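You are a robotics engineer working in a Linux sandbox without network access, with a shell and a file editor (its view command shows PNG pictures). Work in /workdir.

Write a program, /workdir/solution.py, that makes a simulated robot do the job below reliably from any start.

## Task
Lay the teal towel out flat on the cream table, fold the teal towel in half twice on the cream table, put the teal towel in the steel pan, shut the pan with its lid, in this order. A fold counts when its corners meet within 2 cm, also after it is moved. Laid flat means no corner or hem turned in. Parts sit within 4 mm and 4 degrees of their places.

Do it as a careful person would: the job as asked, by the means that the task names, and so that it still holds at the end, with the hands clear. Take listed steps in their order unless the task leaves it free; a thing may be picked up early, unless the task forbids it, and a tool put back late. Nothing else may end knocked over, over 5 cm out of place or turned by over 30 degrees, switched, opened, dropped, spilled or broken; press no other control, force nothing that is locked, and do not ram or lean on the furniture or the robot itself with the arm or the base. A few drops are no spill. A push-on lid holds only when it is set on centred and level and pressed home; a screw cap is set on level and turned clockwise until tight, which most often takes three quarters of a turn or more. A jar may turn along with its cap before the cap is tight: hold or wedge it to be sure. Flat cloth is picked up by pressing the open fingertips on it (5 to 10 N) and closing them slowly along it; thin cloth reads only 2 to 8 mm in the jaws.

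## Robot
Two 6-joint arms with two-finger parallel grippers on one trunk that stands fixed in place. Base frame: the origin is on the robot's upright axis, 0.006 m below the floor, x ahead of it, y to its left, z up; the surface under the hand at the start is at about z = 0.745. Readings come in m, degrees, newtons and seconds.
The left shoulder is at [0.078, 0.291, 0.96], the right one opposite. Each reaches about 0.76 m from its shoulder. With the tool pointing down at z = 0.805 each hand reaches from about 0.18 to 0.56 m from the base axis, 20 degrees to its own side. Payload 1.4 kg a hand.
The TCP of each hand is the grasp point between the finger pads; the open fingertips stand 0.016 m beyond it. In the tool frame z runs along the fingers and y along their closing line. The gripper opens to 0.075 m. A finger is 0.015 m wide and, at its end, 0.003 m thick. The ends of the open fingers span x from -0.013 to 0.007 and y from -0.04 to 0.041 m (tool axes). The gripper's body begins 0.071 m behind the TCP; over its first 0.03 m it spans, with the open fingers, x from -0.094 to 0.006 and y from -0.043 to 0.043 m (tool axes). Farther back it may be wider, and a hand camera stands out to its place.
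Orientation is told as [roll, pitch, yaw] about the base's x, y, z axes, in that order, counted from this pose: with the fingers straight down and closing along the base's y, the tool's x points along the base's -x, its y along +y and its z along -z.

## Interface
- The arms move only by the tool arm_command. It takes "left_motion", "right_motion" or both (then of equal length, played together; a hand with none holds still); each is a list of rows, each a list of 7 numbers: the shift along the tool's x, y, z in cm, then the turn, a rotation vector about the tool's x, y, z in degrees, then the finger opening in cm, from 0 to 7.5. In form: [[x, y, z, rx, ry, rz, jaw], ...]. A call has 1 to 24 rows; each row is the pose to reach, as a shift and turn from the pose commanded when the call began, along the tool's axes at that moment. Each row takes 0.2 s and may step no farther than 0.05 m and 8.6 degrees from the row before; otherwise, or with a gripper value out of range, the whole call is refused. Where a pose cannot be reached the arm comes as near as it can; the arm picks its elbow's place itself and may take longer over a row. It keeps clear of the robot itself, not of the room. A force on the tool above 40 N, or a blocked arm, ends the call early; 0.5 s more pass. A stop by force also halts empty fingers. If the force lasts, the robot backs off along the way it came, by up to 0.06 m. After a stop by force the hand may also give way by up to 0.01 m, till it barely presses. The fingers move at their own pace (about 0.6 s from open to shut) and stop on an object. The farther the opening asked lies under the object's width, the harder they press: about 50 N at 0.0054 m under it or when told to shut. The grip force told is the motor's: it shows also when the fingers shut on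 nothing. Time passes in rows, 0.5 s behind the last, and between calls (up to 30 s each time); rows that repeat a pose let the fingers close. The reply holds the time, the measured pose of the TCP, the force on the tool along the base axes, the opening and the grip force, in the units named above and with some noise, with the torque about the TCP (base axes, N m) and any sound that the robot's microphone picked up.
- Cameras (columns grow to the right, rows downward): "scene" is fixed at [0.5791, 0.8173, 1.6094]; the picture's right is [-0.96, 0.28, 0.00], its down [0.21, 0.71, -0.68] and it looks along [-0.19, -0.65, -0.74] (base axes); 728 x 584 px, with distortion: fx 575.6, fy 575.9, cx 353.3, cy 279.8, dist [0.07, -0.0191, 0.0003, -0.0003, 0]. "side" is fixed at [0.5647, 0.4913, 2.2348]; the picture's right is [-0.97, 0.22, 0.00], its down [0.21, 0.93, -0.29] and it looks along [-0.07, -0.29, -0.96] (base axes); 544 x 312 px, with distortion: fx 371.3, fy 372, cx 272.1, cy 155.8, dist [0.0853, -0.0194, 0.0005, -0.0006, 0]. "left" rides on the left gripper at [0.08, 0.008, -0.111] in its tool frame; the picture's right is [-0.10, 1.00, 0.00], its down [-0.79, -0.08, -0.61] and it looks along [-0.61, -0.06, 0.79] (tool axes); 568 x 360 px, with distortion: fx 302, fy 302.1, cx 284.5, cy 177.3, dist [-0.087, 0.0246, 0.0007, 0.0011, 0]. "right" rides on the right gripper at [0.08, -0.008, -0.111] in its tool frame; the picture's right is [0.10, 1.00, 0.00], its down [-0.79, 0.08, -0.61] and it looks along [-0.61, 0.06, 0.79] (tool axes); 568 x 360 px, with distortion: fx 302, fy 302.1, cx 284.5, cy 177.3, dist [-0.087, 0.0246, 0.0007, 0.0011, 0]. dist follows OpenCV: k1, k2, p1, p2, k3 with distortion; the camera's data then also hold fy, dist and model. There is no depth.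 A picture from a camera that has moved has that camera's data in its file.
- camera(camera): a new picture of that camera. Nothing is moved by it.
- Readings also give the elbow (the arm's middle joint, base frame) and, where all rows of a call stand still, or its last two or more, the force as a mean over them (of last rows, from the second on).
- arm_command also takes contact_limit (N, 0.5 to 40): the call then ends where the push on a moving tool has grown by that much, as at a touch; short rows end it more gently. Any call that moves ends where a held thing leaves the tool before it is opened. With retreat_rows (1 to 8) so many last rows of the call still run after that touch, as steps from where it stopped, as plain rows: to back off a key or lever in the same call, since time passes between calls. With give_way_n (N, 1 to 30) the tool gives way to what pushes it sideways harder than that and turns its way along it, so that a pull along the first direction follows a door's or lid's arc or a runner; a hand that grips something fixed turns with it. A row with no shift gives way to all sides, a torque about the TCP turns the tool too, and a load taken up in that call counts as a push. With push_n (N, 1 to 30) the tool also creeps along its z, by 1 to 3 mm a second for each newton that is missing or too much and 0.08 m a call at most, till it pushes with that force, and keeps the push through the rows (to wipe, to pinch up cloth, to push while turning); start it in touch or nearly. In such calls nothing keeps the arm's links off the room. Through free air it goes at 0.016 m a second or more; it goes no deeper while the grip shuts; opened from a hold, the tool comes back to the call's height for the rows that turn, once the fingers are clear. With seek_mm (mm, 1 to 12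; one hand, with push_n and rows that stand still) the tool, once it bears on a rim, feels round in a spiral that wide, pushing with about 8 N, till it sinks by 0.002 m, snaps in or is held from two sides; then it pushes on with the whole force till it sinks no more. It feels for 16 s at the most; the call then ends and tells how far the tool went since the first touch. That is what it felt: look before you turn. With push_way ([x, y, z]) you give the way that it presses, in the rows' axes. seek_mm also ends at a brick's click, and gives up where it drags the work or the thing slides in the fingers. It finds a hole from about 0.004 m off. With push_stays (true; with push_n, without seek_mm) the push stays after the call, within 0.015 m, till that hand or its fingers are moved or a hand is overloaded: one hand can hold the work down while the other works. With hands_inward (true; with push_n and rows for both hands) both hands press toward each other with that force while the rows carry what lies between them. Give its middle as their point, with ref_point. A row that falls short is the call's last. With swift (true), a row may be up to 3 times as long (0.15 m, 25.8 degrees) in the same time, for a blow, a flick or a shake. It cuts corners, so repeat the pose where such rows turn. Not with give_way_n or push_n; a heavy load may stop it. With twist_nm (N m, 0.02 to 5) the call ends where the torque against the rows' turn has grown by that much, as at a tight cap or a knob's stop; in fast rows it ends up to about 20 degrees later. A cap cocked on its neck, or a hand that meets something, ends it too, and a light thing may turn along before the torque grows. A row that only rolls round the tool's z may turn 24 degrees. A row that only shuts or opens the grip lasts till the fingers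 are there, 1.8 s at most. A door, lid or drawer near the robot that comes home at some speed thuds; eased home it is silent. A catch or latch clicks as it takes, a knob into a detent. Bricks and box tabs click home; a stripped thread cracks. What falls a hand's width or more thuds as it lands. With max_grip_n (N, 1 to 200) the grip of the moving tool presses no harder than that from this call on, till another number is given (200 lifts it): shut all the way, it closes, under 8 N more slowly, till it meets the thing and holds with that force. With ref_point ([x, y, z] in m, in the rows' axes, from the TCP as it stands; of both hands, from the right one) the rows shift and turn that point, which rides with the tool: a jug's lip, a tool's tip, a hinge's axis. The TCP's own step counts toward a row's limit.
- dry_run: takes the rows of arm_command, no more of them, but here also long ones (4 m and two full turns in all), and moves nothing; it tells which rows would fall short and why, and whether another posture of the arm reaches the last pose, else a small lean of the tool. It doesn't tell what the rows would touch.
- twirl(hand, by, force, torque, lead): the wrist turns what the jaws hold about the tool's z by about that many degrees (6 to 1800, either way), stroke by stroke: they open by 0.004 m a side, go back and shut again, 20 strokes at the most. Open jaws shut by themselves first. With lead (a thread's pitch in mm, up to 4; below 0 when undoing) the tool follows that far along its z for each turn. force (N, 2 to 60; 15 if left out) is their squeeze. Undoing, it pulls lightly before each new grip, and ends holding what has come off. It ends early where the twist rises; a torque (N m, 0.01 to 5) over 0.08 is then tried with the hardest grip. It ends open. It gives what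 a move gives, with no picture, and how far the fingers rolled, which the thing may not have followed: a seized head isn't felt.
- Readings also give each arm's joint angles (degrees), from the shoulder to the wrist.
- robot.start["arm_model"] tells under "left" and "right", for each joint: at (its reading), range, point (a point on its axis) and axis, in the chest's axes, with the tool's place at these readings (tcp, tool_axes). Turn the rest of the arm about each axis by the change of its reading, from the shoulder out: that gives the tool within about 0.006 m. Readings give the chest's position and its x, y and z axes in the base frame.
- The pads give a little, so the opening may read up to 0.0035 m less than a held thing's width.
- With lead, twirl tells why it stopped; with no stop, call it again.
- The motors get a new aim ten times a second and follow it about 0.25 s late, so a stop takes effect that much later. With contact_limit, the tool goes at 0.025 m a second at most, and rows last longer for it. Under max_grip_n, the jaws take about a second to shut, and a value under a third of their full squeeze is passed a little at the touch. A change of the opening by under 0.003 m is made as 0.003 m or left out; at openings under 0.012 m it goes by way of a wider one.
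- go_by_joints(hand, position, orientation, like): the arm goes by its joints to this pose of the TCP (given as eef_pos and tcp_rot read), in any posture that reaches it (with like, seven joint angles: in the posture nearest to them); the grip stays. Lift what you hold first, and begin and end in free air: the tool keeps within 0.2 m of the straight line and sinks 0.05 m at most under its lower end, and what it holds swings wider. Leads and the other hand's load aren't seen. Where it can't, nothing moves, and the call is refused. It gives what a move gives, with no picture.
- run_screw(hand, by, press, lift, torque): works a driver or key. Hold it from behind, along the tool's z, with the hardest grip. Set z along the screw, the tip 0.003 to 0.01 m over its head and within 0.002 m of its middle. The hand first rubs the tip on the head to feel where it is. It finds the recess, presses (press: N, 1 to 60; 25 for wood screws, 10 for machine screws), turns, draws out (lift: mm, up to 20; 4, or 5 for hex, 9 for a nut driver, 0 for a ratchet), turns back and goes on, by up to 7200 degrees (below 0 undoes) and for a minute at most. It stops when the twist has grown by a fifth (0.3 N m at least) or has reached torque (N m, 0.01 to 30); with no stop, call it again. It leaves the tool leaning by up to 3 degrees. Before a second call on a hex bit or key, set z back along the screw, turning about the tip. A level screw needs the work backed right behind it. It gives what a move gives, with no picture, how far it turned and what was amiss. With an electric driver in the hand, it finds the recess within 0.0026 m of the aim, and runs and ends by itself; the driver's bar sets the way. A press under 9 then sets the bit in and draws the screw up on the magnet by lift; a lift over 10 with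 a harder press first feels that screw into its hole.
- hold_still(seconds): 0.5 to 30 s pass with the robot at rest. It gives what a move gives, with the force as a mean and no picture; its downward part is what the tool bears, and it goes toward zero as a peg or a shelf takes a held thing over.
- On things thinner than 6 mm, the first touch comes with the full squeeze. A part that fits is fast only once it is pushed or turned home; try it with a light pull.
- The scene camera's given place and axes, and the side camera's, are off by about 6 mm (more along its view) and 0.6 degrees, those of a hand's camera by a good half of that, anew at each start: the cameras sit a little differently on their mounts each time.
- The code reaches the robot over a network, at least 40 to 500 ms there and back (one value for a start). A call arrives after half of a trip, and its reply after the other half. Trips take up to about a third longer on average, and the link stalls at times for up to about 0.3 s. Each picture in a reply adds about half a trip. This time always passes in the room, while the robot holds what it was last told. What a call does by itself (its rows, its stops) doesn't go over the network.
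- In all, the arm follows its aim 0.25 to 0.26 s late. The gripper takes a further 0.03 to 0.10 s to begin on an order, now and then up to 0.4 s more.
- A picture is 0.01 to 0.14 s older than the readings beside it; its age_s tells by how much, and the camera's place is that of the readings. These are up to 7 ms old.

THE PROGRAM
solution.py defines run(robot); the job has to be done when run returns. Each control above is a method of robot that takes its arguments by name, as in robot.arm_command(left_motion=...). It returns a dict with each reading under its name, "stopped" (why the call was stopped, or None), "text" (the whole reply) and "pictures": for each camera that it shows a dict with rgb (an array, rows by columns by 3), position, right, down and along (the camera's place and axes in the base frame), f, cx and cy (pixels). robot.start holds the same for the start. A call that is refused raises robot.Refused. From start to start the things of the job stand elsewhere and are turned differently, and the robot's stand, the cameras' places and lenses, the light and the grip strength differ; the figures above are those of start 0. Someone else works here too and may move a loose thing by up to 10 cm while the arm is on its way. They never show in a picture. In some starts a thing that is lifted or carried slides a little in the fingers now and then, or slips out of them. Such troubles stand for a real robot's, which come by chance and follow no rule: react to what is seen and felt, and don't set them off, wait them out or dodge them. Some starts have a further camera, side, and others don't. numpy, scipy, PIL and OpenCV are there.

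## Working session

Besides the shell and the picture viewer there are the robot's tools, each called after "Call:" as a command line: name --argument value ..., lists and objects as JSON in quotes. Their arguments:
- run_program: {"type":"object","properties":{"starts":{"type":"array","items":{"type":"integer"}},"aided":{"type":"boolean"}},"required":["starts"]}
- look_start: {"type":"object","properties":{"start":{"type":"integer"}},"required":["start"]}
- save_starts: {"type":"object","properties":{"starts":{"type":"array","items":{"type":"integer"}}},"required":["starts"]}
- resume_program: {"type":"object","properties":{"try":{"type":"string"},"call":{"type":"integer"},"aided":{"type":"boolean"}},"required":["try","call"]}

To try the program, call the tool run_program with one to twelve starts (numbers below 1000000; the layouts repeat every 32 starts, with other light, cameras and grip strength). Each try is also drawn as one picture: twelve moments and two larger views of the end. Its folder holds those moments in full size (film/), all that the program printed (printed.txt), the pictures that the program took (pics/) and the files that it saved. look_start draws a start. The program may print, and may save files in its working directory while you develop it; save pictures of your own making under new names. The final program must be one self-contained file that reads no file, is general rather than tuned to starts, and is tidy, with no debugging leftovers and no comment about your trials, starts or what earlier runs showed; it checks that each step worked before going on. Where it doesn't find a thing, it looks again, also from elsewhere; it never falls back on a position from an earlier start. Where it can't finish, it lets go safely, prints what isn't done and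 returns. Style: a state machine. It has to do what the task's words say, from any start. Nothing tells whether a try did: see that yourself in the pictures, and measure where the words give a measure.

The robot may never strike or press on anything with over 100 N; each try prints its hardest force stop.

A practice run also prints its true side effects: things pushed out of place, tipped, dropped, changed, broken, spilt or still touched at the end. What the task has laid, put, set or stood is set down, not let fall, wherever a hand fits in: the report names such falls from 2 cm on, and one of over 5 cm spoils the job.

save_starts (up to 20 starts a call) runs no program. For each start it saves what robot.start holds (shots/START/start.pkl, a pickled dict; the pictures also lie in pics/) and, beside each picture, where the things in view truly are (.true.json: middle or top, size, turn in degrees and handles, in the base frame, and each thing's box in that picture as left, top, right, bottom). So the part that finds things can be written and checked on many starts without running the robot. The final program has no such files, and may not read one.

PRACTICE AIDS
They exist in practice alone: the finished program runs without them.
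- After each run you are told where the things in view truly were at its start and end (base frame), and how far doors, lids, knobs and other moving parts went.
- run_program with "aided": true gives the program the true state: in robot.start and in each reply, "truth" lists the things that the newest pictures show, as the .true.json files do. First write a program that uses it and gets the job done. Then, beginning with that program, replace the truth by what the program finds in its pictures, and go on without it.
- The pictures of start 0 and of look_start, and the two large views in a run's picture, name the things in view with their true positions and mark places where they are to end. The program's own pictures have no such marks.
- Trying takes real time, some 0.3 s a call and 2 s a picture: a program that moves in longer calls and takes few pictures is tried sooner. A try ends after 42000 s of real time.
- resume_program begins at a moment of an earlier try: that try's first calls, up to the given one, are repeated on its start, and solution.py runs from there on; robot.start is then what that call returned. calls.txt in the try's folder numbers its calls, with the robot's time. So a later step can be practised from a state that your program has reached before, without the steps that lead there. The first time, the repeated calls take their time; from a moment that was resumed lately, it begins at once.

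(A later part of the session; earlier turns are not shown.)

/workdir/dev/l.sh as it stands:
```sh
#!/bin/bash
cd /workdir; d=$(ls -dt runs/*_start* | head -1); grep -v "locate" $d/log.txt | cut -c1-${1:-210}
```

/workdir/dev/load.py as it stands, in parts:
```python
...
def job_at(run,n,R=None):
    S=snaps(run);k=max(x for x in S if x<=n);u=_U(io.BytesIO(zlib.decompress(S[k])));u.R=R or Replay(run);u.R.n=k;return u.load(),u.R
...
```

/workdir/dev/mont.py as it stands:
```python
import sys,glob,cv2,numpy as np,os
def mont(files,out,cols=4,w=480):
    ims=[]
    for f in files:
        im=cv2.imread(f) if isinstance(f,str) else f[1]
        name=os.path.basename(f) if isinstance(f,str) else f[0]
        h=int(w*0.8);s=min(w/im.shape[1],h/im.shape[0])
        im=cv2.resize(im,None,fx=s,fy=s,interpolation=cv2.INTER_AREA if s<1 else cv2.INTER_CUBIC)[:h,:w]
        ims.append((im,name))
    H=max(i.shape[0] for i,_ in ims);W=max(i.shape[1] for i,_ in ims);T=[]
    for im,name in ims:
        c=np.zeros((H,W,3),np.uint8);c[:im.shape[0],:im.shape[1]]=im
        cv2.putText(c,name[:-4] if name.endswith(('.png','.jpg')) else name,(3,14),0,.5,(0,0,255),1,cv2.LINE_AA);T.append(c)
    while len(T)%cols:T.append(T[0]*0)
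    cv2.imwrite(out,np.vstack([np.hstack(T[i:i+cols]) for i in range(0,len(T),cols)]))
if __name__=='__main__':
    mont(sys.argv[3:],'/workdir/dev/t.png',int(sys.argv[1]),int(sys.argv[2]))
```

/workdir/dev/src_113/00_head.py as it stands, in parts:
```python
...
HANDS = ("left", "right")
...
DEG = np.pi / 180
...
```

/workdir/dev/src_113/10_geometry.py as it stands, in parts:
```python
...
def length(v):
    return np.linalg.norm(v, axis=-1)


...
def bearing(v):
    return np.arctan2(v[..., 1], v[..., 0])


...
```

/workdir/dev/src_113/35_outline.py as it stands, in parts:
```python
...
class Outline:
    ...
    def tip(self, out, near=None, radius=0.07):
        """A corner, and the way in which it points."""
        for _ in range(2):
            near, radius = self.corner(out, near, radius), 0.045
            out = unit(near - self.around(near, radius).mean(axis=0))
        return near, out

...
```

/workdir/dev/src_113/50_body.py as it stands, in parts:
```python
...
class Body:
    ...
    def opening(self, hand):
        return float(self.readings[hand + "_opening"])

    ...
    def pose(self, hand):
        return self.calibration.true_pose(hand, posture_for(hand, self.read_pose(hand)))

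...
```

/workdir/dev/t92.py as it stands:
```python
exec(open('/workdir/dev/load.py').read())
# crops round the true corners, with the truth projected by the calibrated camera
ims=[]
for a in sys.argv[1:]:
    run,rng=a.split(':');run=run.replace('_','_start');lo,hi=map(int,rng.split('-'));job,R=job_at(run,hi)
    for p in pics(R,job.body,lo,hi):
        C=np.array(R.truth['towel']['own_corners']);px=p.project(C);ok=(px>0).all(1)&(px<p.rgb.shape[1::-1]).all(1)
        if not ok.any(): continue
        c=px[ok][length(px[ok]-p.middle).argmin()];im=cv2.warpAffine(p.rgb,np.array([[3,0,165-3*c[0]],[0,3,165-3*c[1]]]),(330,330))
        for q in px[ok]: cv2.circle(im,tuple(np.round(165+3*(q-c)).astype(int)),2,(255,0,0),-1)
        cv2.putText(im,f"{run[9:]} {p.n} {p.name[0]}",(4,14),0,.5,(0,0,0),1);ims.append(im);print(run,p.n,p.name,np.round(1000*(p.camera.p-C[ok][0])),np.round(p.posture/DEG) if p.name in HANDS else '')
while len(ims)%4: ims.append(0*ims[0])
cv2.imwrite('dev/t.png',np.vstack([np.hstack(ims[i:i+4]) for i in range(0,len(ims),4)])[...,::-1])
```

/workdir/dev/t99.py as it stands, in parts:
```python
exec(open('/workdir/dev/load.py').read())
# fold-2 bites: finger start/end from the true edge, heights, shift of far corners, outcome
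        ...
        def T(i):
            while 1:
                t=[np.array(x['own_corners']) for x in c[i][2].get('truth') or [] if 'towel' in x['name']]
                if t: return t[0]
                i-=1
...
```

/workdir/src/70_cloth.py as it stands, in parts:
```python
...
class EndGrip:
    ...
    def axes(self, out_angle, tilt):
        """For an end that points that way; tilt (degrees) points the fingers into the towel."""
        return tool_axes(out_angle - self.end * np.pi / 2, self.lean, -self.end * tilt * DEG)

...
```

Call:
resume_program --try "099_start34" --call 285 --aided true

```text
start 34: the program ran to its end; ended at 899 s after 232 calls; force stops 0; side effects: none; picture: runs/114_start34/film.png
truly, at the start (base frame, m): teal towel middle [0.397, 0.07, 0.76], its own corners [[0.495, 0.107, 0.743], [0.384, -0.011, 0.741], [0.442, 0.024, 0.789], [0.316, 0.199, 0.741]], 26% lying open; cream table top [0.478, 0.038, 0.738], turned -87.0 degrees; steel pan top [0.319, -0.289, 0.742], turned -176.0 degrees; steel pan middle [0.319, -0.289, 0.768], turned -176.0 degrees; clear pan lid middle [0.394, 0.478, 0.758], turned 11.0 degrees
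truly, at the end (base frame, m): teal towel middle [0.315, -0.265, 0.755], its own corners [[0.249, -0.156, 0.756], [0.248, -0.159, 0.747], [0.253, -0.154, 0.745], [0.242, -0.161, 0.764]], 27% lying open; cream table top [0.478, 0.038, 0.738], turned -87.0 degrees; steel pan top [0.319, -0.289, 0.742], turned -176.0 degrees; steel pan middle [0.319, -0.289, 0.768], turned -176.0 degrees; clear pan lid middle [0.344, 0.524, 0.758], turned 94.0 degrees
```

```bash
cd /workdir && dev/l.sh 170 | grep -v -E "shape|took o"
```

```text
1 t494 FOLD_AGAIN 
     7 pair 7 3 [[3, -4], [-8, -1]]
     18 took 2 0.0037 True
     18 held2 o3.7 [[44, -18, 0], [39, -8, 9]]
     21 pair 4 None [[-1, 2], [2, -2]]
     24 fold2 left 0 -40 [463, 161] shift [-5, -2] open 0.004
     25 held2 o4.0 [[48, 3, 6], [42, 6, 12]]
27 t539 INSPECT 
33 t550 CHECK_FOLD 
     43 stacks [23, 23, 23] [7, 12, 12]
     43 stack 23n12l3c0 true 15 [[-2, 2], [2, -2], [-1, 3], [8, -10]]
~45 pre G15 -5,0,1 0,0,6 -5,2,14 10,-2,19 top 33 at [466, 156]
~61 squeezed G14 -6,0,1 3,1,7 -4,1,16 7,-3,21 top 33 at [462, 147]
~64 pat [0, 12, 12, 12, 0] z15 F2 G15 -6,1,1 2,1,7 -5,1,18 9,-3,19 top 33 at [464, 147]
~65 pre G15 -6,1,1 2,1,7 -5,1,18 9,-3,19 top 33 at [464, 147]
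~81 squeezed G10 -5,1,1 1,1,6 -2,1,17 5,-2,21 top 32 at [454, 134]
~84 pat [0, 12, 8, 35, 0] z16 F1 G11 -5,1,1 2,1,6 -3,0,16 6,-2,20 top 32 at [454, 134]
~85 pre G11 -5,1,1 2,1,6 -3,0,16 6,-2,20 top 32 at [454, 134]
~101 squeezed G6 -1,2,1 2,2,7 -3,0,19 2,-3,25 top 32 at [446, 124]
~104 pat [5, 12, 25, 25, 0] z17 F1 G6 -2,1,1 2,1,7 -2,1,17 3,-3,22 top 32 at [446, 124]
104 t665 STOW 
106 t669 DRAG_NEAR 
     106 drag CornerGrip(hand='left', end=-1, facing=1, lean=0) [-2, -79, 0] -21
     111 off o24.8 GAP 6 [[0, 2, 1], [1, -1, 7], [-2, 3, 16], [0, -4, 21]] [[-82, 87, 5], [58, 112, 1], [94, -103, 4], [-49, -129, 7]] 30
111 t681 INSPECT 
117 t693 CHECK_FOLD 
     127 stacks [12, 7, 13] [5, 3, 3]
     127 stack 12n3l3c0 true 6 [[0, 1], [0, -1], [-2, 2], [-1, -4]]
~129 pre G6 -1,2,1 2,0,7 -3,1,16 2,-3,21 top 30 at [402, 47]
~145 squeezed G10 -2,1,1 5,1,7 -5,0,14 1,-2,22 top 30 at [390, 41]
~148 pat [0, 12, 12, 12, 0] z17 F2 G9 -3,1,1 5,1,6 -5,1,13 2,-2,20 top 30 at [391, 41]
~149 pre G9 -3,1,1 5,1,6 -5,1,13 2,-2,20 top 30 at [391, 41]
~165 squeezed G11 -1,1,1 4,2,7 -6,0,20 3,-3,26 top 31 at [376, 36]
~168 pat [0, 12, 8, 35, 0] z17 F2 G11 -3,1,1 3,2,5 -6,0,14 5,-3,20 top 30 at [375, 35]
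~169 pre G11 -3,1,1 3,2,5 -6,0,14 5,-3,20 top 30 at [375, 35]
~185 squeezed G8 -1,1,1 2,2,7 -4,0,19 3,-3,24 top 30 at [368, 30]
~188 pat [5, 12, 25, 25, 0] z17 F1 G8 -2,1,1 1,2,6 -3,0,15 4,-3,22 top 30 at [369, 30]
188 t807 STOW 
     190 stow CornerGrip(hand='right', end=-1, facing=-1, lean=0) [318, -287, 740] -175 6
     213 laid 0.013 [[-21, -10, 32], [-24, -4, 16], [-25, -5, 3], [-12, -2, 39]]
     216 off o60.0 GAP 11 [[-4, 2, 5], [1, 1, 10], [-1, 2, 16], [4, -5, 25]] [[83, -72, 5], [-57, -99, 15], [-86, 114, 9], [57, 135, 16]] 34
~217 stowed G11 -4,-1,5 0,1,10 -3,1,16 7,-1,25 top 34 at [249, -160]
~220 pat [0, 16, 8, 35, 0] z18 F4 G13 -6,-2,5 1,-1,7 -2,0,16 7,2,24 top 35 at [248, -158]
220 t884 CHECK_PAN 
     226 inpan [0, 19] 4 54
     232 stacks [3, 13, 4] [0, 9, 0]
     232 stack 4n0l-c0 true 13 [[-3, 2], [3, -2], [1, 1], [9, -4]]
232 stop at fetch_lid
real 877 cpu 9
```

```bash
cd /workdir && for s in 65 66 69 70 75 76 77; do grep -A6 CHECK_PAN runs/113_start$s/log.txt | grep -E "stack|shape|inpan" | sed 's/, /,/g; s/| GAP.*//' | cut -c1-140; done; python3 dev/t92.py 114_34:34-43 114_34:117-127 114_34:227-232 | cut -c1-50
```

```text
     530 shape [523,-406] yaw -154 area 0.033 size [153,234] w [143,144] l [214,218] ang [106,118,108,92] rag 7 
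     530 inpan [-6,13] -2 0
     537 stacks [35,25,20] [1,1,0]
     537 stack 25n0l-c0 true 17 [[-2,-1],[2,1],[-10,4],[-9,-12]]
     305 shape [430,-326] yaw -182 area 0.032 size [153,225] w [143,127] l [215,213] ang [123,113,107,101] rag 10 
     305 inpan [-10,10] 6 0
     311 stacks [34,12,26] [14,1,13]
     311 stack 26n13l-c0 true 18 [[7,-3],[-7,3],[9,0],[6,-9]]
     606 shape [418,-343] yaw 2 area 0.033 size [151,230] w [142,141] l [211,222] ang [104,118,115,98] rag 7 
     606 inpan [-4,6] 3 24
     613 stacks [20,21,16] [3,0,0]
     613 stack 20n0l-c0 true 17 [[0,0],[0,0],[-7,1],[-7,-15]]
     388 shape [369,-370] yaw -89 area 0.028 size [156,213] w [144,123] l [209,192] ang [109,115,115,82] rag 19 
     388 inpan [0,0] 4 40
     404 shape [481,-425] yaw -172 area 0.033 size [155,223] w [147,146] l [210,214] ang [109,111,103,95] rag 6 
     404 inpan [-12,-3] 5 0
     410 stacks [22,13,22] [11,5,4]
     410 stack 22n4l-c0 true 14 [[-2,2],[2,-2],[-3,-2],[-10,-7]]
     404 shape [408,-465] yaw -138 area 0.031 size [153,226] w [146,132] l [213,212] ang [109,111,112,92] rag 11 
     404 inpan [-6,5] -2 33
     410 stacks [29,18,29] [17,14,13]
     410 stack 29n13l-c0 true 16 [[-7,3],[7,-3],[5,-6],[2,-11]]
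     670 shape [409,-463] yaw -142 area 0.032 size [157,236] w [148,137] l [216,225] ang [103,114,100,83] rag 11 
     670 inpan [-7,5] 2 38
     676 stacks [30,18,27] [9,1,0]
     676 stack 27n0l-c0 true 12 [[0,1],[0,-1],[4,2],[2,-10]]
     691 shape [500,-316] yaw -63 area 0.033 size [156,230] w [147,139] l [212,210] ang [109,108,117,94] rag 12 
     691 inpan [-6,-3] 0 56
     697 stacks [31,24,26] [20,18,15]
     697 stack 26n15l-c0 true 23 [[-5,4],[5,-4],[14,-9],[5,-10]]
     329 shape [405,-516] yaw -75 area 0.034 size [155,238] w [144,143] l [224,225] ang [97,99,112,116] rag 10 
     329 inpan [0,12] 3 36
     336 stacks [19,20,20] [11,9,10]
     336 stack 20n10l-c0 true 21 [[3,-5],[-3,5],[4,0],[-15,-7]]
114_start34 35 right [  32. -168.  221.] [ 46.  57
114_start34 37 right [  33. -167.  221.] [ 46.  57
114_start34 39 right [  33. -167.  221.] [ 46.  57
114_start34 42 right [  18. -223.  131.] [ 36.  58
114_start34 117 right [   8. -131.  296.] [ 49.  1
114_start34 119 right [-84. -16. 263.] [37. 52. 52
114_start34 121 right [-61.  27. 269.] [37. 54. 49
114_start34 123 right [-87. -64. 250.] [36. 52. 55
114_start34 126 right [ -87. -171.  106.] [ 40.  2
114_start34 228 right [ 60.  83. 250.] [ 19.  20. 
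114_start34 230 right [-41. -12. 271.] [ 26.  21. 
114_start34 232 right [-39.  93. 259.] [36. 30. 96
```

View /workdir/dev/t.png

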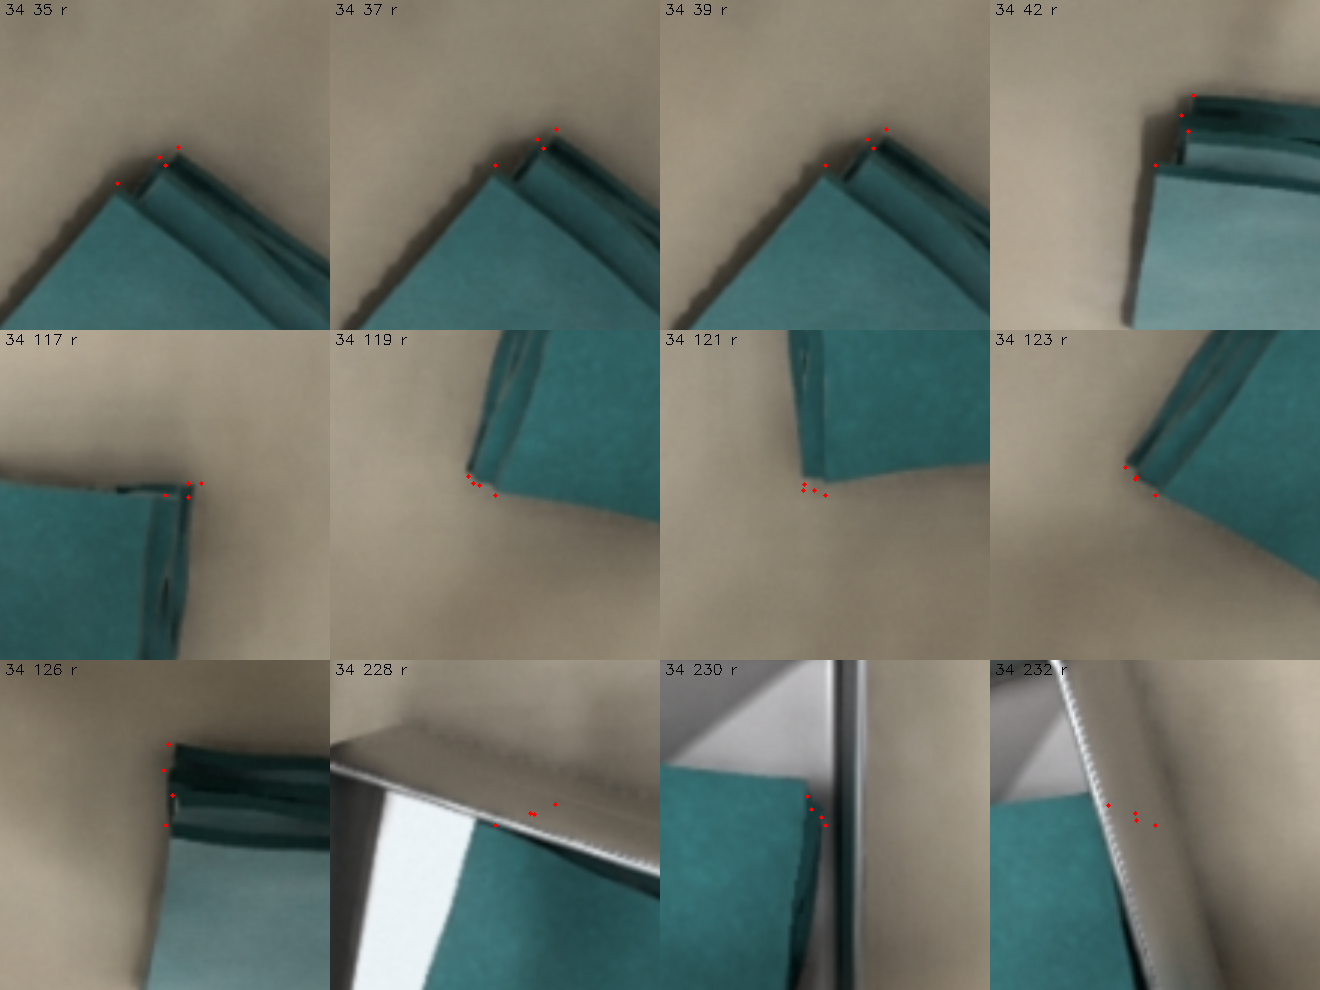

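```bash
cd /workdir && for a in 65:166 71:372 72:163 72:587 77:461; do s=${a%:*}; n=${a#*:}; grep -B4 -E "STOP $n " runs/113_start$s/log.txt | grep -E "t[0-9]+ [A-Z]|STOP" | cut -c1-70|tr '\n' ' '; echo; done; grep -h "LAY_OUT \[" runs/113_*/log.txt | sed 's/.*LAY_OUT //' | tr -d '\n'; cat > dev/t100.py <<'E'
exec(open('/workdir/dev/load.py').read())
M=lambda v:','.join('%d'%x for x in np.round(np.asarray(v)*1000))
for a in sys.argv[1:]:
    run,n=a.split(':');run=run.replace('_','_start');n=int(n);job,R=job_at(run,n);b=job.body
    for i in (n-2,n):
        b.readings=R.c[i][2];C=next(np.array(x['own_corners']) for x in R.c[i][2]['truth'] if 'towel' in x['name'])
        print(a,i,*[f"{h[0]} {M(b.tip(h))} y{bearing(-b.pose(h).axes[:,0])/DEG:.0f} o{b.opening(h)*1e3:.1f}" for h in HANDS],'span',M([length(b.tip('left')-b.tip('right'))]),'|',*map(M,C))
E
echo; python3 dev/t100.py 113_65:166 113_71:372 113_72:163 113_72:587 113_77:461
```

```text
146 t244 TAKE_FLAP [3.2, 2.3] 165 t269 LAY_OUT [3.2, 4.6]    STOP 166 row 11 (left hand): the held thing left the tool 
345 t606 TAKE_HEM  371 t648 LAY_OUT [4.4, 3.6]    STOP 372 row 18 (right hand): the held thing left the tool 
140 t225 TAKE_FLAP [3.7, 4.1] 162 t252 LAY_OUT [3.7, 3.7]    STOP 163 row 14 (right hand): the held thing left the tool 
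578 t930 LAY_OUT [4.1, 3.7]    STOP 587 row 8 (right hand): the held thing left the tool 
441 t757 TAKE_FLAP [4.1, 2.3] 460 t782 LAY_OUT [3.4, 2.2]    STOP 461 row 12 (left hand): the held thing left the tool 
[3.2, 4.6][3.5, 6.0][3.9, 3.9][3.8, 3.8][3.5, 3.5][3.6, 2.4][5.0, 3.6][3.6, 4.1][4.0, 3.6][3.6, 4.3][2.7, 3.9][3.8, 5.6][4.3, 3.8][5.0, 4.3][3.8, 3.8][5.3, 4.3][7.1, 4.1][4.3, 4.3][4.4, 3.6][2.6, 4.3][3.7, 3.7][4.4, 6.1][4.1, 3.4][4.1, 3.7][4.3, 3.9][4.3, 3.5][4.7, 3.9][3.5, 3.5][3.6, 3.7][3.9, 3.9][3.6, 4.8][3.4, 4.0][4.0, 4.5][4.3, 4.2][4.3, 4.7][3.4, 2.2]
113_65:166 164 l 572,284,785 y-70 o3.2 r 441,-52,763 y12 o4.6 span 361 | 385,138,749 627,-202,757 419,-57,790 562,313,774
113_65:166 166 l 451,187,954 y-56 o0.0 r 446,-123,952 y29 o4.4 span 310 | 380,133,745 498,-194,745 414,-138,976 314,131,745
113_71:372 370 l 544,195,768 y-120 o4.4 r 552,-176,768 y132 o3.6 span 371 | 305,-207,755 300,238,753 573,219,777 583,-194,753
113_71:372 372 l 321,166,1073 y-120 o4.4 r 321,-166,1081 y127 o0.0 span 333 | 361,15,758 298,179,831 343,195,1084 338,77,781
113_72:163 161 l 561,372,767 y-70 o3.7 r 386,55,751 y16 o3.7 span 362 | 524,424,750 353,45,763 574,-111,738 406,260,734
113_72:163 163 l 488,284,981 y-54 o3.7 r 487,-27,982 y37 o0.0 span 311 | 438,322,957 394,66,736 499,-28,738 509,313,782
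113_72:587 585 l 589,325,1062 y-51 o4.1 r 585,-65,1066 y55 o2.4 span 390 | 553,332,1056 557,-67,1021 589,-98,808 594,343,814
113_72:587 587 l 663,327,1021 y-55 o3.7 r 661,-68,1030 y60 o0.0 span 395 | 627,331,1012 614,132,736 693,97,743 758,363,787
113_77:461 459 l 430,-33,765 y-8 o3.4 r 565,-341,784 y70 o2.2 span 337 | 593,158,754 338,-165,756 544,-377,748 392,-25,747
113_77:461 461 l 460,65,984 y-31 o0.0 r 463,-243,979 y56 o2.2 span 308 | 474,132,747 371,-222,755 461,-292,955 286,-71,747
```

```bash
cd /workdir && cat runs/0[7-9]*_*/printed.txt runs/11*_*/printed.txt | grep -E "^[A-Z_]+: " | sort | uniq -c | sort -rn | head -30; for st in LAY_OUT TAKE_TAIL STRETCH FOLD_ONCE HAND_OVER; do echo $st $(cat runs/0[7-9]*_*/log.txt runs/11*_*/log.txt | grep -cE "t[0-9]+ $st"); done; grep -E "(LAY_OUT|TAKE_TAIL|STRETCH|FOLD_ONCE|HAND_OVER|STOW|FOLD_AGAIN): something slipped" runs/0[7-9]*_*/printed.txt runs/11*_*/printed.txt | sed 's/runs.//; s/.printed.txt//; s/: some.*//; s/start//' | tr '\n' ' '
```

```text
LAY_OUT 318
TAKE_TAIL 680
STRETCH 396
FOLD_ONCE 182
HAND_OVER 153
```

```bash
cd /workdir && cat runs/0[7-9]*_*/log.txt runs/11*_*/log.txt | grep -E "^[A-Z_]+: " | cut -c1-70| sort | uniq -c | sort -rn | head -24; grep -E "(LAY_OUT|TAKE_TAIL|STRETCH|FOLD_ONCE|HAND_OVER|STOW|FOLD_AGAIN): something slipped" runs/0[7-9]*_*/log.txt runs/11*_*/log.txt | sed 's/runs.//; s/.log.txt//; s/: some.*//; s/start//' | tr '\n' ' '
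```

```text
     48 GRAB: the towel is out of reach
     41 CLEAR_SITE: the towel wasn't seen
     27 FOLD_AGAIN: the fingers didn't get hold of all layers
     15 FOLD_AGAIN: the corners of the first fold don't meet
     12 LAY_OUT: something slipped out of the fingers
     12 FOLD_AGAIN: the fingers hold too much or too little of the end
     10 FOLD_AGAIN: the fingers didn't get hold of both layers
      9 TAKE_TAIL: a part of the towel is out of reach
      9 STRETCH: the hands don't get hold of opposite corners
      8 SHUT_PAN: the fingers missed the lid's knob
      7 CLEAR_SITE: something slipped out of the fingers
      7 CHECK_FOLD: the towel isn't where it was expected
      6 TAKE_TAIL: an arm was held up
      6 STOW: a layer slipped out of the fingers
      6 FREE_LID: a place is out of reach
      6 CLEAR_SITE: the fingers missed the lid's knob
      5 LAY_OUT: the hands don't hold a long side
      4 TAKE_FLAP: the towel isn't where it was expected
      4 STRETCH: something slipped out of the fingers
      4 LAY_OUT: an arm was held up
      3 TAKE_TAIL: something slipped out of the fingers
      3 STOW: the fingers didn't get hold of all layers
      3 INSPECT: the towel wasn't seen
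      3 FREE_LID: an arm was held up on its way
074_16:STRETCH 074_2:STRETCH 074_21:TAKE_TAIL 074_21:HAND_OVER 082_13:LAY_OUT 082_52:TAKE_TAIL 082_6:STRETCH 082_8:LAY_OUT 082_9:HAND_OVER 098_37:LAY_OUT 098_40:TAKE_TAIL 098_43:LAY_OUT 110_39:LAY_OUT 110_55:LAY_OUT 110_57:STRETCH 110_60:LAY_OUT 113_65:LAY_OUT 113_71:LAY_OUT 113_72:LAY_OUT 113_72:LAY_OUT 113_77:LAY_OUT 
```

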